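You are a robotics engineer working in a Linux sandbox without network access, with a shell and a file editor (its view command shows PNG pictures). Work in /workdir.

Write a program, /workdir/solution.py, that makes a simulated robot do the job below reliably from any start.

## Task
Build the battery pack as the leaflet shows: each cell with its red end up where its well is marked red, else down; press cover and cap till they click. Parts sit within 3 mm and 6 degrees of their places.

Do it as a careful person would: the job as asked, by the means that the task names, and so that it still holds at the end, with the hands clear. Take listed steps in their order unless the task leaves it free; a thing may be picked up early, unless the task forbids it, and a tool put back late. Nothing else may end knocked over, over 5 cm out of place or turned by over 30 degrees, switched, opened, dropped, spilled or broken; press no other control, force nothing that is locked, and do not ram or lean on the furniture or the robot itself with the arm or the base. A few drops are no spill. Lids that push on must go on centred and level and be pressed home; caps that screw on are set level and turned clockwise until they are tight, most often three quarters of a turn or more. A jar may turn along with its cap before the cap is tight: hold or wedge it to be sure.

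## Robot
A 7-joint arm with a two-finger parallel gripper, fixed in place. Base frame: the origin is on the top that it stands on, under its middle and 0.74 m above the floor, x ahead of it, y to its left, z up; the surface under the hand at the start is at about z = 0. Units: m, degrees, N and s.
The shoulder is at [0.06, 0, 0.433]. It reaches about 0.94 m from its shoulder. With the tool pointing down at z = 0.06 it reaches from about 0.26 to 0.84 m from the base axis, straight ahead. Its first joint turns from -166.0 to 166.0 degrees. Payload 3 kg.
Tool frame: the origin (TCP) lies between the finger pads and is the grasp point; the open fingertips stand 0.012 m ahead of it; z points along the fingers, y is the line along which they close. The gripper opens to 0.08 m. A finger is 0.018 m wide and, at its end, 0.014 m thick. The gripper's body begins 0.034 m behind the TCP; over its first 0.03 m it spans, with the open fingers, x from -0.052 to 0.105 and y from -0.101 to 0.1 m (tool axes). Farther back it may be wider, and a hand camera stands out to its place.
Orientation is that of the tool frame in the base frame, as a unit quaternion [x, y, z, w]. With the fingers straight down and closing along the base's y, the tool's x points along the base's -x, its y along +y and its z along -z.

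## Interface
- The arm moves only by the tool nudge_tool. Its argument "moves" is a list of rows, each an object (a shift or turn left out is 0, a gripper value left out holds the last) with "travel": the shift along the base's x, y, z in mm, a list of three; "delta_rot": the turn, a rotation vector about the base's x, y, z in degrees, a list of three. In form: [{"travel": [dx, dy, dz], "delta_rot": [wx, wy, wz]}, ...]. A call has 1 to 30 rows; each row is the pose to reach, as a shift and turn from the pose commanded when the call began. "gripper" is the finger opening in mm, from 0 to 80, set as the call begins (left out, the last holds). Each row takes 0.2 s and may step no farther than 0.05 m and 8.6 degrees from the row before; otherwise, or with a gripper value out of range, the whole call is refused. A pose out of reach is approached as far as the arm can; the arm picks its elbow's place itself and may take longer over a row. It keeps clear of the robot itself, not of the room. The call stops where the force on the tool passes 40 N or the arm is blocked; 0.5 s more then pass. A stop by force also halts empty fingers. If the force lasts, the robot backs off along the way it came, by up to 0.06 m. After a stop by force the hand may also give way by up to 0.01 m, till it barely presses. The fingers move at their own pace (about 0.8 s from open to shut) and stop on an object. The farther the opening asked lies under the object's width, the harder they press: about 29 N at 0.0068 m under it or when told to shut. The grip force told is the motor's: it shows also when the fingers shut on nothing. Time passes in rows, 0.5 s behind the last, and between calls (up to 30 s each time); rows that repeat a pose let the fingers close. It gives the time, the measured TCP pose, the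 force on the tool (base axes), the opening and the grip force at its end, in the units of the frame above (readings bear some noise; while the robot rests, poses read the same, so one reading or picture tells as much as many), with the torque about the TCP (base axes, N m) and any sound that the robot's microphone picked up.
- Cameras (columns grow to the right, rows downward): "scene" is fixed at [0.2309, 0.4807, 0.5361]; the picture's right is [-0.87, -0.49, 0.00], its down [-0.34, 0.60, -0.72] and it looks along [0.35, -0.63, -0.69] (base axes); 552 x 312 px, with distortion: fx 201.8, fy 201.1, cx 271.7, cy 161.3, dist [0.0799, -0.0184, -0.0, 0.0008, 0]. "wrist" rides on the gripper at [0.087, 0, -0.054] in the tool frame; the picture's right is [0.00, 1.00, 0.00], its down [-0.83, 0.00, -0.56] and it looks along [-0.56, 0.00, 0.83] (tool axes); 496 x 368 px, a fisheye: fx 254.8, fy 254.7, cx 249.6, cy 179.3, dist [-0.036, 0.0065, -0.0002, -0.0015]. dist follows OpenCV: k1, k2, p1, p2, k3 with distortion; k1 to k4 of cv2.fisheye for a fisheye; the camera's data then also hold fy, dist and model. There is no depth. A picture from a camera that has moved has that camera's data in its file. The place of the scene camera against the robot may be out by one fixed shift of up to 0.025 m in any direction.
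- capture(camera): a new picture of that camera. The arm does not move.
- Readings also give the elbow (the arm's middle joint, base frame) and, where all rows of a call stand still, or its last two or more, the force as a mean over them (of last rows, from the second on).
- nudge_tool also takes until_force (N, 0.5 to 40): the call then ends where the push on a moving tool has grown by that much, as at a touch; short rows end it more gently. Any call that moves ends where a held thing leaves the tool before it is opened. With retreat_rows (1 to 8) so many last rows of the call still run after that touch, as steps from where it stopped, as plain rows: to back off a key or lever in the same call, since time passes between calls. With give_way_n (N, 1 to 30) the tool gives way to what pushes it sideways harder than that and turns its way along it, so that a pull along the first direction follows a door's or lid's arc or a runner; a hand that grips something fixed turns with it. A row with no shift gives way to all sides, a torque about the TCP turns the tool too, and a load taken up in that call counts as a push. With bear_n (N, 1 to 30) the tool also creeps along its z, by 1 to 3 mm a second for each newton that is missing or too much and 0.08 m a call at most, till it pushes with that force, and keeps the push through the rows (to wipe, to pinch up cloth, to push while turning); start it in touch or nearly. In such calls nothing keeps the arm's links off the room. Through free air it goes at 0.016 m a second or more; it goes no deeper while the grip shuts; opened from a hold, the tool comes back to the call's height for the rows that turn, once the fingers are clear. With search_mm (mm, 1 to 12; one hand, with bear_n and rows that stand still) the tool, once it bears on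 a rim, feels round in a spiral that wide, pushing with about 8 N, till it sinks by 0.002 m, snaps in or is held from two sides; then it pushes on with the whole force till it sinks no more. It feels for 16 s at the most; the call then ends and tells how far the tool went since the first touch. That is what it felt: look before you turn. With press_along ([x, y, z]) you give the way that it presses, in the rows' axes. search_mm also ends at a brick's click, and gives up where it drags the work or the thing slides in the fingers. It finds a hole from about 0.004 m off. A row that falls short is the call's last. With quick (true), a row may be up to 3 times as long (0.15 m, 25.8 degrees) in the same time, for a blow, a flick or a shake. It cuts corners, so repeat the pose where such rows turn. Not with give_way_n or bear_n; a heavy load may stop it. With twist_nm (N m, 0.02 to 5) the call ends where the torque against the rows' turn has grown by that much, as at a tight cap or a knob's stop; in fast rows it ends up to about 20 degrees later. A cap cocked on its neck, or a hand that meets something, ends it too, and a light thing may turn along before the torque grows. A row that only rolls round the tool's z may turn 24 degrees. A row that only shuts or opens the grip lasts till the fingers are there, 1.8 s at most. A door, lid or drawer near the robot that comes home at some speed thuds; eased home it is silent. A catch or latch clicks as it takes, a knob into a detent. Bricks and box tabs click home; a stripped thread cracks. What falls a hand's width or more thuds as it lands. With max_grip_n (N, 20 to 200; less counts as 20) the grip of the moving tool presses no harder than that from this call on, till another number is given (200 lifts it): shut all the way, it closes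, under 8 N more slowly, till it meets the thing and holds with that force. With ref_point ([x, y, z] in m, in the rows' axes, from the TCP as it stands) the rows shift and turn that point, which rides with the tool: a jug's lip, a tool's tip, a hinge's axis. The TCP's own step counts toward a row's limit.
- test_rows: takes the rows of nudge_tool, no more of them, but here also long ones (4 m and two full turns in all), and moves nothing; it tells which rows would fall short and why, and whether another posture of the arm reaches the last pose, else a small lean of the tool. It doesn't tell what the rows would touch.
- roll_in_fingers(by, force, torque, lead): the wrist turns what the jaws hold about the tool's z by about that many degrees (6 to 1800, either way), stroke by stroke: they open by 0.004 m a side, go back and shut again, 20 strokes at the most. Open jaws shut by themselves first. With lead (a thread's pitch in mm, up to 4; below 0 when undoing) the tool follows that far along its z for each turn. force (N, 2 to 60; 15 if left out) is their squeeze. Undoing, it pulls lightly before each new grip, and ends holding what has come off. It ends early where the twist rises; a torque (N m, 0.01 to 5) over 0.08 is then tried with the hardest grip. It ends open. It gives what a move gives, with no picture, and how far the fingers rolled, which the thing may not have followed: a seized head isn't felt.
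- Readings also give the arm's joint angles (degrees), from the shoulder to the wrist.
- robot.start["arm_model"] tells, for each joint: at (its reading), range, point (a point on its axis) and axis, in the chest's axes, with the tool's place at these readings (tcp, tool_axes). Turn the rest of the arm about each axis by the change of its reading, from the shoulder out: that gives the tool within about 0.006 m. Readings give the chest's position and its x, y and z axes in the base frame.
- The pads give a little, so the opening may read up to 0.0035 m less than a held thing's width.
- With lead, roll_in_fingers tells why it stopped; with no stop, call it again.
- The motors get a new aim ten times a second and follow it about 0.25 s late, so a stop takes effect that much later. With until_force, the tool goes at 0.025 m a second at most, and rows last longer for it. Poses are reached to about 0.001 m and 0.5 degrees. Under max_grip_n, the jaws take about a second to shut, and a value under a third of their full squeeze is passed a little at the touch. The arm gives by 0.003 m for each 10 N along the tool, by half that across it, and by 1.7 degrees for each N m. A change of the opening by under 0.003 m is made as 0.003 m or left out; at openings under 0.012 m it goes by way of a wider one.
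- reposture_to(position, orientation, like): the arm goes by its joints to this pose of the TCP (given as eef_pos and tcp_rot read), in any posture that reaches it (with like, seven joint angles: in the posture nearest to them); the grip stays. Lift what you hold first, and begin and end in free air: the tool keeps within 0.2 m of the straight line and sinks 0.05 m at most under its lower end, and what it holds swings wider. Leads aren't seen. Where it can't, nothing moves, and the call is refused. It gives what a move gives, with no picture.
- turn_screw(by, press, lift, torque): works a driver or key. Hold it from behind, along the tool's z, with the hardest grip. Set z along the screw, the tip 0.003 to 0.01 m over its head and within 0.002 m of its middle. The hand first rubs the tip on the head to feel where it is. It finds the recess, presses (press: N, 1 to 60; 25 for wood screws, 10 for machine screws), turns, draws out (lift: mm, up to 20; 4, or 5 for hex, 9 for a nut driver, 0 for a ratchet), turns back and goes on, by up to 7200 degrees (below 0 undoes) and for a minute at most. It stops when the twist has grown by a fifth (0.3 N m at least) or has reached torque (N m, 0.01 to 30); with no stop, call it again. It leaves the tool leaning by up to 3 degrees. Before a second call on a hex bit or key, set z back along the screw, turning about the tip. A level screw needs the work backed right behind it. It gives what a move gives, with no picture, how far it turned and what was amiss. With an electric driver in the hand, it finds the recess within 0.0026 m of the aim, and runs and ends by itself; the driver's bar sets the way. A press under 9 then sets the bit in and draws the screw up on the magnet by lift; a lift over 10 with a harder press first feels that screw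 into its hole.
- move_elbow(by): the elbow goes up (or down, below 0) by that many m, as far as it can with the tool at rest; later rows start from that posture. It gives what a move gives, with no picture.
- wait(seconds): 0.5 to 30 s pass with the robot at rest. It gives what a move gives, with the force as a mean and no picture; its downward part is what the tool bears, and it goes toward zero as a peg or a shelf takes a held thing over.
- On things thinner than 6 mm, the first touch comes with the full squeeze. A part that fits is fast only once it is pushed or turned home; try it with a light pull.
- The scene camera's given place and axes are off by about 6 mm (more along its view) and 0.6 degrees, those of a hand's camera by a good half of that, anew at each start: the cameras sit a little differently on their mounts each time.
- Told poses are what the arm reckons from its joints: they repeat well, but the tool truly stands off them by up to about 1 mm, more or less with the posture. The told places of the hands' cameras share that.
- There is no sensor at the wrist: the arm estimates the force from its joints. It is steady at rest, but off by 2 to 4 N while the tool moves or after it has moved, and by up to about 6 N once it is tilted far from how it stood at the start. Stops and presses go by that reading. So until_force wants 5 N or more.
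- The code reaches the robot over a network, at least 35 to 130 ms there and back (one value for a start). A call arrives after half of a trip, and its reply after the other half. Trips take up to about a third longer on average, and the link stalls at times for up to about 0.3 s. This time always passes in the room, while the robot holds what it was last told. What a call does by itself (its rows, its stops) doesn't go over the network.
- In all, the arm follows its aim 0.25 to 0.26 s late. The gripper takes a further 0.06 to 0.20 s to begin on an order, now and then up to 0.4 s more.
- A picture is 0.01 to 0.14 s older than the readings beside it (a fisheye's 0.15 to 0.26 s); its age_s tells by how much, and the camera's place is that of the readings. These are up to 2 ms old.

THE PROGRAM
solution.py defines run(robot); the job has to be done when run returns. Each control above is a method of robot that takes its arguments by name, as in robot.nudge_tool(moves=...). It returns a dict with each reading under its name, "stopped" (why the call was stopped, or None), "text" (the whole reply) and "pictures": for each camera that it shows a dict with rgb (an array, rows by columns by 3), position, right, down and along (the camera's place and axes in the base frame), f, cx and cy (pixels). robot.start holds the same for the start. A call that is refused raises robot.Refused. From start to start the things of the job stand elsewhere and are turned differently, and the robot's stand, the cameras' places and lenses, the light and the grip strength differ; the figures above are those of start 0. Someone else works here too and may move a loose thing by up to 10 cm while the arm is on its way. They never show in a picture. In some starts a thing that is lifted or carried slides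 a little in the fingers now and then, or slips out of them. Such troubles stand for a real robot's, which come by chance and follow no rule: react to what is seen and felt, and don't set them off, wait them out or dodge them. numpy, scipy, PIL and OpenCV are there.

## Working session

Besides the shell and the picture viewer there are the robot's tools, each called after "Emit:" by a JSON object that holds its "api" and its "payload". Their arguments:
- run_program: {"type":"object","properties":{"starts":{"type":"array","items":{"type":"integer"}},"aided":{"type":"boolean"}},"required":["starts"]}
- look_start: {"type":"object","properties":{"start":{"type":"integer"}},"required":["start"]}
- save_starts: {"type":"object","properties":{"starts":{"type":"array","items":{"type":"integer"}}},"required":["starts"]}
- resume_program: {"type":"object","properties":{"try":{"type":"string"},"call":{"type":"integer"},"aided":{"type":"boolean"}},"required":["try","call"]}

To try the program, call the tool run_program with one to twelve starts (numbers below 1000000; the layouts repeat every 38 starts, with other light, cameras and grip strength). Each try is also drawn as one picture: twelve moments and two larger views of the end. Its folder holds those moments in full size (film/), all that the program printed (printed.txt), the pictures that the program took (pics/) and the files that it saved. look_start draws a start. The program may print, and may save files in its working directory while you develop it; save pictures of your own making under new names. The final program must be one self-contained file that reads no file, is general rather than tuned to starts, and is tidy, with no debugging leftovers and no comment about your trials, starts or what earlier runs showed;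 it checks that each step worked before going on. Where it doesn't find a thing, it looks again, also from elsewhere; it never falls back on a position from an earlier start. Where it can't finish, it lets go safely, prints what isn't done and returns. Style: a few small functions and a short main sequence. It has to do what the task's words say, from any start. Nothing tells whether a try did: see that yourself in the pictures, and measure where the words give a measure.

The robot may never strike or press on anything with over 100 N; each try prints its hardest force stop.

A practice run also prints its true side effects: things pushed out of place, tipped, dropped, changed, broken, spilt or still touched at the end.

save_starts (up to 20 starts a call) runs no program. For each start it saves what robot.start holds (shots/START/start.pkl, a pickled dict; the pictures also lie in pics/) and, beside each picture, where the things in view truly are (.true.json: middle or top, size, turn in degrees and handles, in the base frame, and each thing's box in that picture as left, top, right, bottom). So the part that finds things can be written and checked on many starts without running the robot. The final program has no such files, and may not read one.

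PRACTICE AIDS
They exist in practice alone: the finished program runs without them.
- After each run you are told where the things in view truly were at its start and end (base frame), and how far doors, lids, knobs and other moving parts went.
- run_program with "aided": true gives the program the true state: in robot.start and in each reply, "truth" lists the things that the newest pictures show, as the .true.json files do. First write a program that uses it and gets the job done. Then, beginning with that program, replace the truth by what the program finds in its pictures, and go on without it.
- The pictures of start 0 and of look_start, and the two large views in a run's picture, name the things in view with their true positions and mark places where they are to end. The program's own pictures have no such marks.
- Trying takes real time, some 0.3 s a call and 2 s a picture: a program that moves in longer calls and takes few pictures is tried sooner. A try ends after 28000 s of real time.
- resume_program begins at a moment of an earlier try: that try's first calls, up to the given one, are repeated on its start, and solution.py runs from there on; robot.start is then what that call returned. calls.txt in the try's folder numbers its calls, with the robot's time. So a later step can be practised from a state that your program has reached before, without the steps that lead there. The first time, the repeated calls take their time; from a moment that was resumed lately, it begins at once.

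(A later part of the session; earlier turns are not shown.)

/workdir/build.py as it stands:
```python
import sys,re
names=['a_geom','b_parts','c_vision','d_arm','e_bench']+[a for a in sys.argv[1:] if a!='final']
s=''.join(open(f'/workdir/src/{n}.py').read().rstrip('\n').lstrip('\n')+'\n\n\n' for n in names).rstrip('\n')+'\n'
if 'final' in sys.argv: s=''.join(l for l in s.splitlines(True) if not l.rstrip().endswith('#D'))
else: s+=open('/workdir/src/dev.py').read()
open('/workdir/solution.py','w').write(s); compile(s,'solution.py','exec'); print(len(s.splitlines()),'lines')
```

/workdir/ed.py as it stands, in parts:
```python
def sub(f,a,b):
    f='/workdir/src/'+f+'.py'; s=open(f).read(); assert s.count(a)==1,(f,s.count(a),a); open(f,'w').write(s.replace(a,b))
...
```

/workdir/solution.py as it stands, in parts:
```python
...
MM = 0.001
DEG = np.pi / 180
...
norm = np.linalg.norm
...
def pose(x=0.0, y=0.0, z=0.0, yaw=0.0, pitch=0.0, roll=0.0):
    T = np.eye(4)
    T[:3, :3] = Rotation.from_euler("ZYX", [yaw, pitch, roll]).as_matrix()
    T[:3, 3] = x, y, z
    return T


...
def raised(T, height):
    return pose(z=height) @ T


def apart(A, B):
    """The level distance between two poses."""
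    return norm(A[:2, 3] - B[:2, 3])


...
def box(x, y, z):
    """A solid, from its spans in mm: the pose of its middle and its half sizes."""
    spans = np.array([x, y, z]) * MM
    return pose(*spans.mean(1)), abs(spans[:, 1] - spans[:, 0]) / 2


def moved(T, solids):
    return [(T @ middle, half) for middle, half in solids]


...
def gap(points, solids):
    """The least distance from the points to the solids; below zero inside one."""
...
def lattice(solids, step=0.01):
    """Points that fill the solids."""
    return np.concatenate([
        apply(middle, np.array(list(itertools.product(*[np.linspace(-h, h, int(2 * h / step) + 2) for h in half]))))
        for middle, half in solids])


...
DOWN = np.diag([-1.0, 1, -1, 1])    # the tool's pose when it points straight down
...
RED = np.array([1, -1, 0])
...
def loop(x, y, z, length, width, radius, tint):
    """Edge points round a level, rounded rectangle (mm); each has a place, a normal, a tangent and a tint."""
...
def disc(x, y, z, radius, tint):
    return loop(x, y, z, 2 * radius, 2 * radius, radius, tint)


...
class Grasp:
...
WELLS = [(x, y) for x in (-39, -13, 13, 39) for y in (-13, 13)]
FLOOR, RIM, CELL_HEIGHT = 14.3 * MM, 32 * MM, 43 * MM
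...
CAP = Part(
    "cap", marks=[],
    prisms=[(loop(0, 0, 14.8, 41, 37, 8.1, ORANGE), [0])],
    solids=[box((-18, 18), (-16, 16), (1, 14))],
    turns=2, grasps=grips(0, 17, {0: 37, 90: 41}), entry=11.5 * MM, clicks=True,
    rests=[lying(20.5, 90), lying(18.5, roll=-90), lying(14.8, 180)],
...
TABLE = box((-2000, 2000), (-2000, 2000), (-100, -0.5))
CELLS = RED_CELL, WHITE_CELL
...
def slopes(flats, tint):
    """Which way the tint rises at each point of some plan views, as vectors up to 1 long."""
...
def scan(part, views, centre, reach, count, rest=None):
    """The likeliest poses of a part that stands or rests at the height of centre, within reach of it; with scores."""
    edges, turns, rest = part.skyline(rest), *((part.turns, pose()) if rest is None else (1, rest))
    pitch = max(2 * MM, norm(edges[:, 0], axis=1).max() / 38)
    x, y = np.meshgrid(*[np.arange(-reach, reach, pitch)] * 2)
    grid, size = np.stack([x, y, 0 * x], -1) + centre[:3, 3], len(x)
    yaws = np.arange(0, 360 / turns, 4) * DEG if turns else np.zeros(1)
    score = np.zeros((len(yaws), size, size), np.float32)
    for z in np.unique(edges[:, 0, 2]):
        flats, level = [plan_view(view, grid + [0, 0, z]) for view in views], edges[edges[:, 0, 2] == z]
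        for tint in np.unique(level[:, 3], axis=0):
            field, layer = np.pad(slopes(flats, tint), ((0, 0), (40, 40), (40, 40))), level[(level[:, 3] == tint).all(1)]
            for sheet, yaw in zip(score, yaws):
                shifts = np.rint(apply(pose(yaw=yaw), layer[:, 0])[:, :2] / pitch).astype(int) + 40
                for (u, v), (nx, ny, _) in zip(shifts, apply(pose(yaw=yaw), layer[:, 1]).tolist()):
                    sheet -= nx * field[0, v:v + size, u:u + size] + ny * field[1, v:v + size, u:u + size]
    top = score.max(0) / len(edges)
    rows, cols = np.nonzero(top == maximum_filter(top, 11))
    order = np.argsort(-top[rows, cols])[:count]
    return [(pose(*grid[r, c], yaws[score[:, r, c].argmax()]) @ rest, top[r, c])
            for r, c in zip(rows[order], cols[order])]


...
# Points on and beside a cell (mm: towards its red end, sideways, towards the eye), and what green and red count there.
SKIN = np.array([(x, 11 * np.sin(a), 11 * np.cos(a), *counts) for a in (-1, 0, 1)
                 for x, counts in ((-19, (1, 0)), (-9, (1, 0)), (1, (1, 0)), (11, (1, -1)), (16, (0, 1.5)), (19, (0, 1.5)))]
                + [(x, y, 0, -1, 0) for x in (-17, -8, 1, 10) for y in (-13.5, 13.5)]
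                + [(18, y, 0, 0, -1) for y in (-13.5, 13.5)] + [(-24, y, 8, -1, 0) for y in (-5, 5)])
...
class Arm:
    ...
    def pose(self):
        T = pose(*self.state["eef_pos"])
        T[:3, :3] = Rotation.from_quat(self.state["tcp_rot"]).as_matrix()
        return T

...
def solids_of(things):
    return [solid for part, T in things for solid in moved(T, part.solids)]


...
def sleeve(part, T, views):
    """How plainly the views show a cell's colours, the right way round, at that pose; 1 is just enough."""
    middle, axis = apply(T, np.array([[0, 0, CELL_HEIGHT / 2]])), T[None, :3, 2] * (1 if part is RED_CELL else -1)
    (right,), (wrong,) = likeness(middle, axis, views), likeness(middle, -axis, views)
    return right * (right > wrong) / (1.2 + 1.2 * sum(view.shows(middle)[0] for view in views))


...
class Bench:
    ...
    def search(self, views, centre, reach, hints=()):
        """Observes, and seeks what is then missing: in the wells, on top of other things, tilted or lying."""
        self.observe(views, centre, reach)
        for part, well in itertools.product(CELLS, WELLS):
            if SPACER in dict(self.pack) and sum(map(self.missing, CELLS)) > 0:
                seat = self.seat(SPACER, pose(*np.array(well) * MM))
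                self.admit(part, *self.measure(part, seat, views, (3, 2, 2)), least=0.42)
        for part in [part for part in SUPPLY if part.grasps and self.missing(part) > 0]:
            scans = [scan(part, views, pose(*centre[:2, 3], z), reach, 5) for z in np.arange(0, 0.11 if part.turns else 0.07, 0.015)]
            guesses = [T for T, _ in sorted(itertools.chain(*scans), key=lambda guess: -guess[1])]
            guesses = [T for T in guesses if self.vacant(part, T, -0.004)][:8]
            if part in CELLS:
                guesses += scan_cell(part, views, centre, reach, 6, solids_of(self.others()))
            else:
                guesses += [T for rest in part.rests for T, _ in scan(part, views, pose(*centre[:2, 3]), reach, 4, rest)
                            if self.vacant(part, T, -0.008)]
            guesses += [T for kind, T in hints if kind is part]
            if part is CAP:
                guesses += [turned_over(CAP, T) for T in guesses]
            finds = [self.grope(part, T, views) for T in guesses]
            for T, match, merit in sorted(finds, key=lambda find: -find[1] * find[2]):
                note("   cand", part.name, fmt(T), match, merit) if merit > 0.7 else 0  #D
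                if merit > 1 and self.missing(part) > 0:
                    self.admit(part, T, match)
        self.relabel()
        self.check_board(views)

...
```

```bash
cd /workdir && cat src/f_job.py
```

```text
# ---------------------------------------------------------------- taking a part

FALLEN = 35 * DEG           # a part that tilts more is stood up on the table before it is put in
HAND_POINTS = np.r_[lattice(HAND, 0.012), lattice(WRIST, 0.04)]


def strain(tool, opening, solids):
    """How much a tool pose is to be avoided: for want of room, for its lean, or for nearing the joints' limits."""
    lean = tilt(tool @ DOWN)
    if lean > 65 * DEG:
        return np.inf
    solids = [(middle, half) for middle, half in solids if apart(middle, tool) < 0.16 + 0.2 * lean + norm(half)]
    body, tips = (gap(apply(tool, points), solids) for points in (HAND_POINTS, lattice(fingers(opening), 0.004)))
    bearing, twist = polar(tool)[[1, 3]]
    elbow = slack(at_least(raised(tool, 0.05), 0.13))[0]
    wrist = slack(tool)[1] - max(0, tool[:2, 2] @ [np.cos(bearing), np.sin(bearing)])
    return (4 * max(0, 1 - body / 0.012) ** 2 + 4 * max(0, 1 - tips / 0.0025) ** 2 + lean / (20 * DEG)
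            + 0.2 * abs(twist) + (twist / (140 * DEG)) ** 16 + min(0, elbow / 0.018) ** 2 + max(0, 2.5 - wrist / (5 * DEG)) ** 2)


def shaded(arm, part, T, tool):
    """The share of a part that the plinth hides from the hand's camera."""
    return hidden(apply(T, lattice(part.solids, 1)), (tool @ arm.mount)[:3, 3], PLINTH).mean()


def detours(seats, strains):
    """What it will still take to stand a part up from each seat, given the strain of each grasp at each."""
    tilts = np.array([tilt(seat) for seat in seats])
    cost = np.where(tilts < FALLEN, tilts / (10 * DEG), 60)
    for _ in range(2):
        cost = np.minimum(cost, 6 + (strains + (strains + cost).min(1)[:, None]).min(0))
    return cost


def plan(arm, bench, part, T, seats):
    """The easiest way to take a part from T to one of some seats: the grasp, T turned to suit it, and the seat.

    Gives None if the hand can't get at the part."""
    def taking(at, grasp):
        tool = at @ grasp.tool
        return (grasp.cost + strain(tool, grasp.width + 0.016, solids) + 4 * shaded(arm, part, at, raised(tool, 0.022))
                + 1.5 * sum(norm(tool - tried) < 0.05 for tried in arm.tried))

    solids, starts = [TABLE] + BASE + solids_of(bench.others(part, T)), part.turned(T)
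    grasps, room = (part.tumbling or part.grasps, 0.016) if tilt(T) > FALLEN else (part.grasps, 0.004)
    take = np.array([[taking(start, grasp) for start in starts] for grasp in grasps])
    put = np.array([[strain(seat @ grasp.tool, grasp.width + room, solids) for seat in seats] for grasp in grasps])
    take[take > 18 - 4 * sum(apart(T, tried) < 0.035 for tried in arm.tried)] = np.inf
    detour = detours(seats, put)
    ninf = np.isinf(take).sum(), np.isinf(put).sum()  #D
    arm.unwind()
    while (costs := take.min(1)[:, None] + put).min() < 25:
        best, seat = np.unravel_index(np.where(costs < 25, costs + detour, np.inf).argmin(), costs.shape)
        grasp, start = grasps[best], take[best].argmin()
        if not arm.reaches(starts[start] @ grasp.tool, 0.15):
            take[best, start] = np.inf
        elif not arm.reaches(seats[seat] @ grasp.tool, 0.17):
            put[best, seat] = np.inf
        else:
            note("  plan", part.name, fmt(starts[start]), "grasp", fmt(grasp.tool @ DOWN), "cost", take[best, start], put[best, seat], "unreached", np.isinf(take).sum() - ninf[0], np.isinf(put).sum() - ninf[1], "twists", np.round([polar(P @ grasp.tool)[3] / DEG for P in (starts[start], seats[seat])]))  #D
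            return grasp, starts[start], seats[seat]
    return None


def draw_out(arm, bench, part, T):
    """Draws a part into the open, with the shut fingers bearing lightly on its top."""
    def room(way):
        worst = min(gap(points + share * way, solids) for share in (0.1, 0.3, 0.6))
        return gap(points + way, solids) + 5 * min(worst, 0) - abs(polar(pose(*crest + way))[0] - 0.48) / 5

    def trouble(tool):
        return max(strain(at, 0, solids + [TABLE]) for at in (tool, pose(*way) @ tool))

    points, solids = lattice(moved(T, part.solids), 0.005), BASE + solids_of(bench.others(part, T))
    crest = points[points[:, 2] > points[:, 2].max() - 0.004].mean(0)
    way = max((0.06 * pose(yaw=yaw * DEG)[:3, 0] for yaw in range(0, 360, 15)), key=room)
    tools = [pose(*crest, yaw * DEG, lean * DEG) @ DOWN @ pose(z=-0.014)
             for yaw in range(0, 360, 15) for lean in (0, 15, -15, 30, -30, 45)]
    tool = next((tool for tool in sorted(tools, key=trouble)[:12] if arm.reaches(tool, 0.15)), None)
    note("  draw", part.name, fmt(T), (way / MM).round(), tool is not None and (fmt(tool @ DOWN), trouble(tool)))  #D
    if tool is not None and trouble(tool) < 40:
        bench.cross(raised(tool, 0.03), gripper=0)
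        arm.move(raised(tool, 0.012), until_force=10)
        arm.attempt(raised(tool, -0.012), until_force=5)
        arm.attempt(*(pose(*way * step / 12) @ arm.aim for step in range(1, 13)), bear_n=5, press_along=[0, 0, -1])


def approach(arm, bench, part, T, grasp):
    """Brings the open hand close over a part, and sees that it is still there, with room round it. Gives its pose."""
    def crowding():
        return strain(T @ grasp.tool, grasp.width + 0.016, solids_of(bench.others(part, T)))

    def short(by):
        """The hand comes straight down, but along the fingers where the part overhangs the place of the grip."""
        return T @ grasp.tool @ pose(z=-by) if part is COVER and tilt(T) > FALLEN else raised(T @ grasp.tool, by)

    planned = crowding()
    bench.cross(short(0.08), gripper=min(80, grasp.width / MM + 18))
    bench.observe([arm.look()], T, 0.16)
    T = bench.recall(part, T)
    if crowding() > planned + 3:
        raise Setback(f"something is in the way of the {part.name}")
    arm.move(short(0.06), short(0.022), until_force=10)
    if shaded(arm, part, T, arm.pose) > 0.6:
        return T
    seen, match = bench.measure(part, T, [arm.look()])
    note("  near", fmt(seen), match)  #D
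    if match < 0.4 or apart(seen, T) > 0.005:
        raise bench.lose(part, T)
    return seen


def pick(arm, bench, part, T, grasp):
    """Grips a part, and measures how it lies in the fingers."""
    arm.tried.append(T @ grasp.tool)
    T = approach(arm, bench, part, T, grasp)
    tool = T @ grasp.tool
    if not arm.attempt(tool, tool, until_force=8) and arm.pose[2, 3] > tool[2, 3] + 0.003:
        raise Setback(f"the hand met something over the {part.name}")
    arm.grip(0)
    if abs(arm.opening - grasp.width) > 0.004:
        arm.grip(max(arm.opening, grasp.width) + 0.012)
        raise bench.lose(part, T)
    seen, match = bench.measure(part, T, [arm.look()], (4, 3, 2, 2))
    note("  gripped", fmt(inv(grasp.tool) @ inv(seen) @ arm.pose), match)  #D
    bench.forget(part, T)
    arm.load, arm.held = part, inv(arm.pose) @ (seen if match > 0.4 else T)


def check_hold(arm, bench):
    """Sees whether the held part has slid or turned between the pads, and notes how it lies now. Gives the view."""
    def refit(leeway, spans, doubt):
        x, match = adjust(arm.load, [view], lambda x, _: inv(arm.mount) @ pose(*x) @ arm.held, leeway, spans, pack)
        note("  in hand", fmt(pose(*x)), match) if doubt else 0  #D
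        return match - doubt, pose(*x) @ arm.held if doubt else arm.held

    view, pack, wide = arm.look(), solids_of(bench.pack), (16, 12, 8, 6, 4, 3, 2, 2)
    held = arm.held  #D
    _, arm.held = max(refit([2e-5, 5e-4, 2e-5, 0, 5e-4], (2, 2), 0), refit([0.01, 5e-4, 0.01, 0, 0.2], wide, 0.15),
                      refit([0.01, 5e-4, 0.01, 0.02, 0.2, 0.05], wide, 0.25), key=lambda found: found[0])
    note("  SLID", fmt(arm.held @ inv(held)), _) if held is not arm.held else 0  #D
    return view


# ---------------------------------------------------------------- placing a part

def set_down(arm, bench, spot):
    """Puts the held part on the table."""
    bench.cross(spot @ inv(arm.held))
    check_hold(arm, bench)
    arm.move(raised(spot @ inv(arm.held), 0.008), until_force=10)
    arm.attempt(raised(arm.aim, -0.02), until_force=6)
    part = arm.load
    arm.release()
    bench.loose.append((part, spot))
    bench.studied = spot
    bench.observe([arm.look()], spot, 0.1)


def enter(arm, bench, seat):
    """Feels for the way in by light touches, each at the shift and turn that are likeliest after the misses so far."""
    part, length = arm.load, arm.load.solids[0][1][0] if arm.load.turns else 0
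    spots = np.mgrid[-3:3.1:0.25, -3:3.1:0.25, -1.2:1.3:0.4].reshape(3, -1).T * [MM, MM, DEG]
    off = norm(spots[:, :2] @ arm.pose[:2, :3] / [1.4 * MM, MM, 1.4 * MM], axis=1)     # the pads centre the part
    prior = odds = np.exp(-(spots[:, 2] / (0.5 * DEG)) ** 2) / (1 + off ** 2) ** 2
    for touch in range(1, 41):
        held, (x, y, yaw) = arm.held, spots[odds.argmax()]
        goal = pose(x, y, part.entry) @ seat @ pose(yaw=yaw) @ inv(held)
        arm.home_in(raised(goal, 0.0025))
        sank = arm.attempt(raised(goal, -0.005), until_force=6) or arm.pose[2, 3] < goal[2, 3] - 0.003
        shift, turn = (arm.pose @ held - seat)[:2, 3], numbers(inv(seat) @ arm.pose @ held)[3]
        note("  peck", (spots[odds.argmax()] / [MM, MM, DEG]).round(1), ((arm.pose @ held - seat)[:3, 3] / MM).round(1), turn / DEG, sank)  #D
        if arm.pose[2, 3] > goal[2, 3] + 0.003:
            break
        misfit = np.hypot(norm(spots[:, :2] - shift, axis=1), length * (spots[:, 2] - turn))
        odds = odds * (1 - 0.9 * np.exp(-(misfit / (0.8 * MM)) ** 4))
        if (sank and part.turns) or touch % 5 == 0:
            check_hold(arm, bench)
        if sank and length * tilt(arm.pose @ arm.held) < 2 * MM:
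            return
        if sank or arm.held is not held:
            odds = prior
            arm.move(raised(arm.aim, 0.012))
    raise Setback(f"the {part.name} did not go in")


def press(arm, clicks):
    """Pushes straight down until there has been a click more than that."""
    for force in (12, 20, 30, 30):
        if arm.clicks == clicks:
            arm.attempt(*[arm.aim] * 8, bear_n=force, press_along=[0, 0, -1])
    if arm.clicks == clicks:
        raise Setback(f"the {arm.load.name} did not click")


def insert(arm, bench, guide, offset):
    """Lowers the held part onto its seat, which lies at an offset from a part of the pack, and sees where it is then."""
    part, clicks = arm.load, arm.clicks
    bench.cross(bench.seat(guide, offset) @ inv(arm.held))
    view = check_hold(arm, bench)
    bench.track(guide, view, moved(view.tool @ arm.held, part.solids))
    seat = bench.seat(guide, offset)
    arm.move(raised(seat @ inv(arm.held), part.entry + 0.007), until_force=10)
    enter(arm, bench, seat)
    arm.attempt(raised(arm.aim, (seat @ inv(arm.held) - arm.aim)[2, 3] + part.drop - MM), until_force=6)
    note("  lowered", fmt(inv(seat) @ arm.pose @ arm.held))  #D
    if part.clicks:
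        press(arm, clicks)
    arm.release()
    view = arm.look()
    T, match = bench.measure(part, seat, [view], loosely=part.turns > 0)
    note("  seated", fmt(inv(seat) @ T), match)  #D
    seen = match > 0.4 and on_seat(part, T, seat)
    if not seen and not part.clicks:
        raise Setback(f"the {part.name} is not in its place")
    bench.loose.append((part, T if seen else seat))
    bench.track(guide, view, moved(seat, part.solids))


# ---------------------------------------------------------------- the job

def put_aside(arm, bench):
    """Lifts the hand, and sets down what it holds: on a clear spot or, if it can't get to one, right below."""
    arm.attempt(raised(arm.aim, 0.04))
    if arm.load:
        solids = [TABLE] + BASE + solids_of(bench.others())
        with contextlib.suppress(Setback):
            set_down(arm, bench, min(bench.clear_spots(arm.load), key=lambda spot:
                                     strain(spot @ inv(arm.held), arm.opening, solids) + tilt(spot) / (10 * DEG)))
    if arm.load:
        arm.attempt(raised(arm.aim, -arm.aim[2, 3]), until_force=6)
        arm.release()


def advance(arm, bench, part, guide, offset):
    """Takes a part of that kind a step nearer to its seat: one that fell over is righted, all else is put in."""
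    T, over = bench.find(part), pose(z=part.drop)
    fallen = tilt(T) > FALLEN
    seats = bench.clear_spots(part) if fallen else part.turned(bench.seat(guide, over @ offset))
    way = plan(arm, bench, part, T, seats)
    if way is None:
        draw_out(arm, bench, part, T)
        raise Setback(f"the hand could not get at the {part.name}")
    grasp, T, seat = way
    pick(arm, bench, part, T, grasp)
    if fallen:
        set_down(arm, bench, seat)
    else:
        insert(arm, bench, guide, inv(bench.seat(guide, over)) @ seat)


def next_step(bench):
    """The leaflet's first open step: a kind of part, the part that guides it, and its seat as seen from that part."""
    wells = {RED_CELL: bench.red_wells, WHITE_CELL: [well for well in WELLS if well not in bench.red_wells]}
    steps = [(SPACER, CASE, [pose(z=FLOOR)]),
             *((cell, SPACER, [pose(x * MM, y * MM) for x, y in wells[cell]]) for cell in CELLS),
             (BOARD, SPACER, [pose(z=CELL_HEIGHT)]),
             (COVER, SPACER, [pose(z=RIM - FLOOR)]),
             (CAP, COVER, [pose(0.026, 0, 0.0605)])]
    for part, guide, offsets in steps:
        empty = [offset for offset in offsets if not bench.filled(part, bench.seat(guide, offset))]
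        if empty:
            return part, guide, empty[0]
    return None


def build(arm, bench):
    """Fills the seats in their order. After a setback, it puts aside what it holds, looks again and goes on."""
    trouble, setbacks = None, 0
    for _ in range(100):
        try:
            if trouble is not None:
                put_aside(arm, bench)
                bench.look_around(trouble)
                trouble = None
            step = next_step(bench)
            if step is None:
                return
            note("==", step[0].name, fmt(step[2])[:3])  #D
            advance(arm, bench, *step)
            setbacks = 0
        except Setback as setback:
            note("SETBACK", setback, fmt(arm.pose))  #D
            trouble, setbacks = arm.pose if trouble is None else trouble, setbacks + 1
            if setbacks > 9:
                raise
            print(f"Trying again, as {setback}.")
    raise Setback("there were too many setbacks")


def run(robot):
    arm, bench = Arm(robot), None
    try:
        bench = Bench(arm)
        build(arm, bench)
        print("The battery pack is built.")
    except Setback as setback:
        built = [part for part, _ in bench.pack] if bench else []
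        left = [part.name for part, count in SUPPLY.items() if part.grasps and built.count(part) < count]
        print(f"Stopped, as {setback}. Still to be put in: {', '.join(left)}.")
        with contextlib.suppress(Setback):
            put_aside(arm, bench)
    with contextlib.suppress(Setback):
        arm.move(at_least(arm.aim, 0.22))
```

```bash
cd /workdir && ls; ls -d tries/* 2>/dev/null | tail -20; cat n.sh; cat src/dev.py
```

```text
M1.pkl
brief.py
build.py
caps.pkl
dv.py
e1.py
e2.py
e3.py
e4.py
e5.py
ed.py
explore_lib.py
m2.py
meas.pkl
meas.py
meas2.py
meas3.py
mont.py
moved.py
n.sh
o1.txt
o2.txt
p1.py
p2.py
p3.py
p4.py
pics
runs
shots
show.py
solution.py
src
src_v1
src_v2
src_v3
src_v4
src_v5
start0
summ.py
t1.py
t10.py
t11.py
t12.py
t13.py
t14.py
t15.py
t16.py
t17.py
t18.py
t19.py
t2.py
t20.py
t21.py
t22.py
t23.py
t24.py
t25.py
t26.py
t27.py
t28.py
t29.py
t3.py
t30.py
t31.py
t32.py
t33.py
t34.py
t35.py
t36.py
t37.py
t38.py
t39.py
t4.py
t40.py
t41.py
t42.py
t43.py
t44.py
t45.py
t46.py
t47.py
t48.py
t49.py
t5.py
t6.py
t7.py
t8.py
t9.py
v
vis0.py
wells.pkl
#!/bin/bash
# n.sh run from to [pattern] [width]
P=${4:-"  seen|track|in hand|lowered|seated|peck|unwound|cand|gripper.: 0.0"}
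awk -v a=$2 -v b=$3 '{n=substr($1,2,length($1)-2)+0} n>=a && n<=b' runs/$1/notes.txt | grep -v -E "$P" | sed "s/{.out of reach, approached as far as the arm can.: //; s/(1 is at the shoulder)//" | cut -c1-${5:-200}


import pickle, sys, time, warnings
LOG = []
def fmt(T):
    if T is None: return None
    with warnings.catch_warnings():
        warnings.simplefilter('ignore'); n = numbers(T)
    return np.r_[n[:3] / MM, n[3:] / DEG].round(1).tolist()
def note(*a):
    s = ' '.join('%.2f' % v if isinstance(v, (float, np.floating)) else str(v) for v in a)
    TEXT.append('[%d] ' % len(LOG) + s)
TEXT = []
_look = Arm.look
def look(self):
    r = self.robot.capture(camera="wrist"); pic = r["pictures"]["wrist"]
    LOG.append((sys._getframe(1).f_code.co_name, pic, self.pose, self.opening, self.mount, r.get('truth'), self.state['time']))
    return View(pic, self.pose, self.mount, self.opening)
Arm.look = look
_attempt = Arm.attempt
SKIP = ('stopped','text','time','eef_pos','tcp_rot','wrist_force','wrist_torque','gripper_width','finger_force','joint angles','elbow','chest position','chest axes','truth','pictures',"joints allow a turn about the tool's z of")
def attempt(self, *goals, **o):
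    ok = _attempt(self, *goals, **o); s = self.state
    extra = {k: v for k, v in s.items() if k not in SKIP and 'mean' not in k and not k.startswith('stopped')}
    err = (self.pose - goals[-1])[:3, 3] / MM
    why = (s['stopped'] or '').split(': ', 1)[-1].replace("the force on the tool changed by as much as was asked; the commanded pose now lies on the row's line, as far along as the tool got", 'TOUCH')
    if (why and (why != 'TOUCH' or sys._getframe(1).f_code.co_name != 'enter')) or extra or 'bear_n' in o or o.get('gripper') == 0 or norm(err) > 2.5:
        note('   mv t=%.0f' % s['time'], o, 'err', err.round(1), why[:150], extra or '', 'F', s['wrist_force'], 'w', round(s['gripper_width'] / MM, 1), s['finger_force'])
    return ok
Arm.attempt = attempt
_run = run
def run(robot):
    t = time.process_time()
    try: _run(robot)
    except Exception:
        import traceback; note(traceback.format_exc()); print(traceback.format_exc().splitlines()[-1])
    finally:
        note('cpu', time.process_time() - t)
        pickle.dump(LOG, open('log.pkl', 'wb')); open('notes.txt', 'w').write('\n'.join(TEXT) + '\n')
```

```bash
cd /workdir && ls runs | wc -l; ls runs | tail -5; grep -H -B3 "SLID" runs/0{2,3}*/notes.txt | grep -E "SLID" | cut -c1-140 | tail -50
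```

```text
145
038_start137
038_start141
038_start142
038_start144
038_start146
runs/037_start127/notes.txt:[91]   SLID [1.3, 0.0, -0.6, -0.0, 1.1, 0.0] 0.52
runs/037_start127/notes.txt:[115]   SLID [4.1, -0.0, -0.9, 0.0, -12.4, 0.0] 0.56
runs/037_start127/notes.txt:[123]   SLID [0.8, 0.8, -0.7, 0.0, -0.9, -0.0] 0.82
runs/037_start128/notes.txt:[45]   SLID [0.6, -0.0, 1.4, -0.0, -0.3, -0.0] 0.68
runs/037_start128/notes.txt:[65]   SLID [1.0, 0.1, -0.8, 0.0, -0.5, 0.0] 0.73
runs/037_start128/notes.txt:[99]   SLID [-0.0, -0.1, 0.3, -0.0, -0.7, -0.0] 0.68
runs/037_start129/notes.txt:[129]   SLID [2.4, -0.5, -2.0, -0.0, 0.0, -0.0] 0.66
runs/037_start130/notes.txt:[66]   SLID [0.4, -0.1, 1.0, 0.0, 0.1, -0.0] 0.64
runs/037_start130/notes.txt:[71]   SLID [2.2, -0.3, -0.5, 0.0, -2.2, -0.0] 0.49
runs/037_start130/notes.txt:[82]   SLID [0.8, 0.2, -1.2, 0.0, 0.1, -0.0] 0.58
runs/037_start131/notes.txt:[14]   SLID [0.3, 0.1, -0.1, 0.0, -5.7, -0.0] 0.74
runs/037_start131/notes.txt:[35]   SLID [0.3, 0.0, 1.3, 0.0, -0.2, 0.0] 0.70
runs/037_start131/notes.txt:[66]   SLID [1.3, -0.2, -1.0, 0.0, 0.1, 0.0] 0.64
runs/038_start113/notes.txt:[30]   SLID [3.0, -0.0, -2.3, 0.0, 3.8, 0.0] 0.67
runs/038_start113/notes.txt:[47]   SLID [2.0, 0.0, -2.2, 0.0, -2.3, 0.0] 0.58
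runs/038_start113/notes.txt:[68]   SLID [1.9, -0.1, -0.5, -0.0, -12.8, -0.0] 0.66
runs/038_start113/notes.txt:[121]   SLID [-2.1, -0.3, 1.1, 0.0, 3.3, 0.0] 0.46
runs/038_start113/notes.txt:[148]   SLID [3.4, 0.1, -1.5, -0.0, -12.8, -0.0] 0.36
runs/038_start113/notes.txt:[149]   SLID [-2.5, -0.0, 3.0, -0.0, 12.7, -0.0] 0.71
runs/038_start132/notes.txt:[44]   SLID [-1.1, -0.3, -0.2, -0.0, 2.4, -0.0] 0.58
runs/038_start132/notes.txt:[49]   SLID [5.0, -0.2, -3.5, -0.0, -0.7, -0.0] 0.68
runs/038_start132/notes.txt:[100]   SLID [0.9, -0.0, -1.1, -0.0, -0.1, 0.0] 0.69
runs/038_start132/notes.txt:[107]   SLID [0.9, -0.3, -0.6, 0.8, 0.3, -0.2] 0.49
runs/038_start135/notes.txt:[47]   SLID [0.4, -0.1, 2.3, -0.0, -0.5, 0.0] 0.65
runs/038_start135/notes.txt:[55]   SLID [2.6, -0.2, -1.8, -0.0, -2.1, 0.0] 0.60
runs/038_start135/notes.txt:[66]   SLID [-1.1, -0.1, -0.0, -0.0, 19.0, -0.0] 0.48
runs/038_start135/notes.txt:[87]   SLID [0.4, 0.0, 6.6, -0.0, 0.2, -0.0] 0.77
runs/038_start135/notes.txt:[98]   SLID [-3.3, -0.0, 2.6, 0.0, 2.4, -0.0] 0.63
runs/038_start137/notes.txt:[77]   SLID [-0.8, 0.0, 0.5, -0.0, -0.8, -0.0] 0.65
runs/038_start141/notes.txt:[49]   SLID [-1.4, 0.0, 0.6, -0.0, 9.6, 0.0] 0.70
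runs/038_start141/notes.txt:[80]   SLID [0.9, -0.1, -0.9, 0.0, -0.3, -0.0] 0.70
runs/038_start141/notes.txt:[95]   SLID [1.6, -0.1, -1.2, 0.0, -0.4, 0.0] 0.75
runs/038_start141/notes.txt:[125]   SLID [1.4, -0.0, -0.5, 0.0, -1.0, -0.0] 0.70
runs/038_start141/notes.txt:[131]   SLID [0.1, -0.2, -0.3, 0.0, 0.3, -0.0] 0.58
runs/038_start141/notes.txt:[137]   SLID [2.5, -0.5, -3.2, -0.0, -5.4, -0.0] 0.50
runs/038_start141/notes.txt:[138]   SLID [-0.9, -0.1, 2.3, -0.0, 5.2, 0.0] 0.81
runs/038_start142/notes.txt:[25]   SLID [3.1, 1.6, -0.2, 0.0, -7.7, -0.0] 0.26
runs/038_start142/notes.txt:[41]   SLID [1.2, -0.1, -1.3, 0.0, 11.9, -0.0] 0.35
runs/038_start142/notes.txt:[42]   SLID [-1.1, 0.0, 0.7, 0.0, -1.8, -0.0] 0.50
runs/038_start142/notes.txt:[43]   SLID [-0.8, 0.0, 0.9, -0.0, -4.7, -0.0] 0.63
runs/038_start142/notes.txt:[54]   SLID [-0.2, 1.1, 0.9, 0.0, -0.7, -0.0] 0.57
runs/038_start142/notes.txt:[59]   SLID [0.1, 0.4, -0.3, 0.0, 2.0, -0.0] 0.44
runs/038_start142/notes.txt:[95]   SLID [2.8, -0.0, -1.7, -0.0, -2.9, 0.0] 0.59
runs/038_start142/notes.txt:[100]   SLID [0.6, -0.0, -0.0, 0.0, -0.9, 0.0] 0.64
runs/038_start142/notes.txt:[112]   SLID [0.4, 0.1, -0.1, 0.0, -0.2, 0.0] 0.80
runs/038_start144/notes.txt:[44]   SLID [0.7, -0.4, 0.1, -0.0, 2.3, -0.0] 0.51
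runs/038_start144/notes.txt:[70]   SLID [1.6, -0.0, -0.8, 0.0, -1.6, 0.0] 0.61
runs/038_start144/notes.txt:[92]   SLID [0.8, -0.1, -1.1, -0.0, -0.6, 0.0] 0.55
runs/038_start146/notes.txt:[98]   SLID [1.0, 0.1, -0.9, 0.0, -0.4, -0.0] 0.72
runs/038_start146/notes.txt:[105]   SLID [0.7, -0.1, -0.8, 0.0, -0.5, -0.0] 0.56
```

```bash
cd /workdir && python build.py final f_job && awk 'length>120 {print NR": "length": "$0}' solution.py; python -m pyflakes solution.py 2>&1 | head; grep -n -E "note\(|#D|open\(|pickle|truth" solution.py; python --version; cat ed.py
```

```text
1284 lines
217: 121:     marks=[disc(x, y, FLOOR / MM, 9, np.array([1, -0.3, 0])) for x, y in WELLS] + [loop(0, 0, 20, 163.4, 103.3, 6, RED)],
224: 121:     solids=[box((-53, 53), (-27, 27), (1, 29))] + [box((x - 2.2, x + 2.2), (-2.2, 2.2), (29, 51)) for x in (-26, 0, 26)],
230: 125:     solids=[solid for yaw in (0, 60, 120) for solid in moved(pose(yaw=yaw * DEG), [box((-9.4, 9.4), (-5.4, 5.4), (1, 42))])],
234: 121:     + [Grasp(pose(-5.5 * MM, 0, 21.5 * MM, pitch=-90 * DEG) @ pose(yaw=yaw * DEG) @ DOWN, 43 * MM) for yaw in (90, 270)])
304: 124:         framed = (ahead[:, 2] > 0) & (uv[:, 1] > 4) & (uv[:, 1] < 0.86 * h) & (norm(uv - [w / 2, h / 2], axis=1) < 0.48 * w)
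400: 121:             field, layer = np.pad(slopes(flats, tint), ((0, 0), (40, 40), (40, 40))), level[(level[:, 3] == tint).all(1)]
429: 124:                  for x, counts in ((-19, (1, 0)), (-9, (1, 0)), (1, (1, 0)), (11, (1, -1)), (16, (0, 1.5)), (19, (0, 1.5)))]
573: 125:             length, turn = norm([d[0], d[1] * max(a[0], b[0]), d[2]]), norm([abs(d[1] - d[3]) + 1.5 * abs(d[5]), 1.5 * d[4]])
631: 123:         """Takes the hand away from the base, and the elbow back into the upright plane, which it leaves for work there."""
787: 123:         return [(kind, at) for kind, at in self.fixed + self.pack + self.loose if kind is not part or apart(at, T) > 0.015]
860: 122:         return gap(lattice(moved(raised(T, -0.008), part.solids), 0.005), solids_of(self.pack + self.loose) + [TABLE]) < 0
877: 122:             guesses = shown + [T for T, score in scan(part, views, pose(*centre[:2, 3]), reach, 3 * count) if score > 0.4]
896: 127:         merit = in_sight * match / (0.58 if part is CAP else 0.47) if part.turns else sleeve(part, best, views) * (match > 0.5)
907: 133:             scans = [scan(part, views, pose(*centre[:2, 3], z), reach, 5) for z in np.arange(0, 0.11 if part.turns else 0.07, 0.015)]
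1011: 129:             + 0.2 * abs(twist) + (twist / (140 * DEG)) ** 16 + min(0, elbow / 0.018) ** 2 + max(0, 2.5 - wrist / (5 * DEG)) ** 2)
1181: 121:     """Lowers the held part onto its seat, which lies at an offset from a part of the pack, and sees where it is then."""
python3.13: No module named pyflakes
Python 3.13.15
def sub(f,a,b):
    f='/workdir/src/'+f+'.py'; s=open(f).read(); assert s.count(a)==1,(f,s.count(a),a); open(f,'w').write(s.replace(a,b))
def between(f,a,b,new):
    f='/workdir/src/'+f+'.py'; s=open(f).read(); i=s.index(a); j=s.index(b,i) if b else len(s); open(f,'w').write(s[:i]+new+s[j:])
```

```bash
cd /workdir && cp solution.py /tmp/before_tidy.py && python - <<'EOF'
from ed import *
sub('b_parts','''    marks=[disc(x, y, FLOOR / MM, 9, np.array([1, -0.3, 0])) for x, y in WELLS] + [loop(0, 0, 20, 163.4, 103.3, 6, RED)],
''','''    marks=[disc(x, y, FLOOR / MM, 9, np.array([1, -0.3, 0])) for x, y in WELLS]
    + [loop(0, 0, 20, 163.4, 103.3, 6, RED)],
''')
sub('b_parts','''    solids=[box((-53, 53), (-27, 27), (1, 29))] + [box((x - 2.2, x + 2.2), (-2.2, 2.2), (29, 51)) for x in (-26, 0, 26)],
''','''    solids=[box((-53, 53), (-27, 27), (1, 29))]
    + [box((x - 2.2, x + 2.2), (-2.2, 2.2), (29, 51)) for x in (-26, 0, 26)],
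''')
sub('b_parts','''    solids=[solid for yaw in (0, 60, 120) for solid in moved(pose(yaw=yaw * DEG), [box((-9.4, 9.4), (-5.4, 5.4), (1, 42))])],
''','''    solids=[solid for yaw in (0, 60, 120)
            for solid in moved(pose(yaw=yaw * DEG), [box((-9.4, 9.4), (-5.4, 5.4), (1, 42))])],
''')
sub('b_parts','''    + [Grasp(pose(-5.5 * MM, 0, 21.5 * MM, pitch=-90 * DEG) @ pose(yaw=yaw * DEG) @ DOWN, 43 * MM) for yaw in (90, 270)])
''','''    + [Grasp(pose(-5.5 * MM, 0, 21.5 * MM, pitch=-90 * DEG) @ pose(yaw=yaw * DEG) @ DOWN, 43 * MM)
       for yaw in (90, 270)])
''')
sub('c_vision','''        framed = (ahead[:, 2] > 0) & (uv[:, 1] > 4) & (uv[:, 1] < 0.86 * h) & (norm(uv - [w / 2, h / 2], axis=1) < 0.48 * w)
''','''        framed = (ahead[:, 2] > 0) & (uv[:, 1] > 4) & (uv[:, 1] < 0.86 * h)
        framed &= norm(uv - [w / 2, h / 2], axis=1) < 0.48 * w
''')
sub('c_vision','''            field, layer = np.pad(slopes(flats, tint), ((0, 0), (40, 40), (40, 40))), level[(level[:, 3] == tint).all(1)]
''','''            rise = np.pad(slopes(flats, tint), ((0, 0), (40, 40), (40, 40)))
            layer = level[(level[:, 3] == tint).all(1)]
''')
sub('c_vision','''sheet -= nx * field[0, v:v + size, u:u + size] + ny * field[1, v:v + size, u:u + size]''','''sheet -= nx * rise[0, v:v + size, u:u + size] + ny * rise[1, v:v + size, u:u + size]''')
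sub('c_vision','''SKIN = np.array([(x, 11 * np.sin(a), 11 * np.cos(a), *counts) for a in (-1, 0, 1)
                 for x, counts in ((-19, (1, 0)), (-9, (1, 0)), (1, (1, 0)), (11, (1, -1)), (16, (0, 1.5)), (19, (0, 1.5)))]
''','''BANDS = (-19, 1, 0), (-9, 1, 0), (1, 1, 0), (11, 1, -1), (16, 0, 1.5), (19, 0, 1.5)
SKIN = np.array([(x, 11 * np.sin(a), 11 * np.cos(a), green, red) for a in (-1, 0, 1) for x, green, red in BANDS]
''')
sub('d_arm','''            length, turn = norm([d[0], d[1] * max(a[0], b[0]), d[2]]), norm([abs(d[1] - d[3]) + 1.5 * abs(d[5]), 1.5 * d[4]])
''','''            length = norm([d[0], d[1] * max(a[0], b[0]), d[2]])
            turn = norm([abs(d[1] - d[3]) + 1.5 * abs(d[5]), 1.5 * d[4]])
''')
sub('d_arm','''"""Takes the hand away from the base, and the elbow back into the upright plane, which it leaves for work there."""''','''"""Takes the hand away from the base, and brings back the elbow, which swings out for work there."""''')
sub('e_bench','''        return [(kind, at) for kind, at in self.fixed + self.pack + self.loose if kind is not part or apart(at, T) > 0.015]
''','''        things = self.fixed + self.pack + self.loose
        return [(kind, at) for kind, at in things if kind is not part or apart(at, T) > 0.015]
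''')
sub('e_bench','''        return gap(lattice(moved(raised(T, -0.008), part.solids), 0.005), solids_of(self.pack + self.loose) + [TABLE]) < 0
''','''        points = lattice(moved(raised(T, -0.008), part.solids), 0.005)
        return gap(points, solids_of(self.pack + self.loose) + [TABLE]) < 0
''')
sub('e_bench','''            guesses = shown + [T for T, score in scan(part, views, pose(*centre[:2, 3]), reach, 3 * count) if score > 0.4]
''','''            scanned = scan(part, views, pose(*centre[:2, 3]), reach, 3 * count)
            guesses = shown + [T for T, score in scanned if score > 0.4]
''')
sub('e_bench','''        merit = in_sight * match / (0.58 if part is CAP else 0.47) if part.turns else sleeve(part, best, views) * (match > 0.5)
''','''        if part in CELLS:
            merit = sleeve(part, best, views) * (match > 0.5)
        else:
            merit = in_sight * match / (0.58 if part is CAP else 0.47)
''')
sub('e_bench','''            scans = [scan(part, views, pose(*centre[:2, 3], z), reach, 5) for z in np.arange(0, 0.11 if part.turns else 0.07, 0.015)]
''','''            heights = np.arange(0, 0.07 if part in CELLS else 0.11, 0.015)
            scans = [scan(part, views, pose(*centre[:2, 3], z), reach, 5) for z in heights]
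''')
sub('f_job','''            + 0.2 * abs(twist) + (twist / (140 * DEG)) ** 16 + min(0, elbow / 0.018) ** 2 + max(0, 2.5 - wrist / (5 * DEG)) ** 2)
''','''            + 0.2 * abs(twist) + (twist / (140 * DEG)) ** 16
            + min(0, elbow / 0.018) ** 2 + max(0, 2.5 - wrist / (5 * DEG)) ** 2)
''')
sub('f_job','''"""Lowers the held part onto its seat, which lies at an offset from a part of the pack, and sees where it is then."""''','''"""Lowers the held part onto its seat, at an offset from a part of the pack, and sees where it is then."""''')
EOF
python build.py final f_job && awk 'length>120 {print NR": "length": "$0}' solution.py; python - <<'EOF'
import ast,re,collections
s=open('/workdir/solution.py').read()
t=ast.parse(s)
names=[]
for n in ast.walk(t):
    if isinstance(n,(ast.FunctionDef,ast.ClassDef)): names.append(n.name)
for n in t.body:
    if isinstance(n,ast.Assign):
        for x in ast.walk(n.targets[0]):
            if isinstance(x,ast.Name): names.append(x.id)
    if isinstance(n,(ast.Import,ast.ImportFrom)):
        names+= [a.asname or a.name for a in n.names]
for n in set(names):
    c=len(re.findall(r'\b'+n+r'\b',s))
    if c<2: print('unused',n)
# unused locals / args
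for f in ast.walk(t):
    if isinstance(f,ast.FunctionDef):
        st={x.id for x in ast.walk(f) if isinstance(x,ast.Name) and isinstance(x.ctx,ast.Store)}|{a.arg for a in f.args.args}
        ld={x.id for x in ast.walk(f) if isinstance(x,ast.Name) and isinstance(x.ctx,ast.Load)}
        u=st-ld-{'_','self'}
        if u: print(f.name,u)
EOF
```

```text
1299 lines
scan {'sheet'}
```

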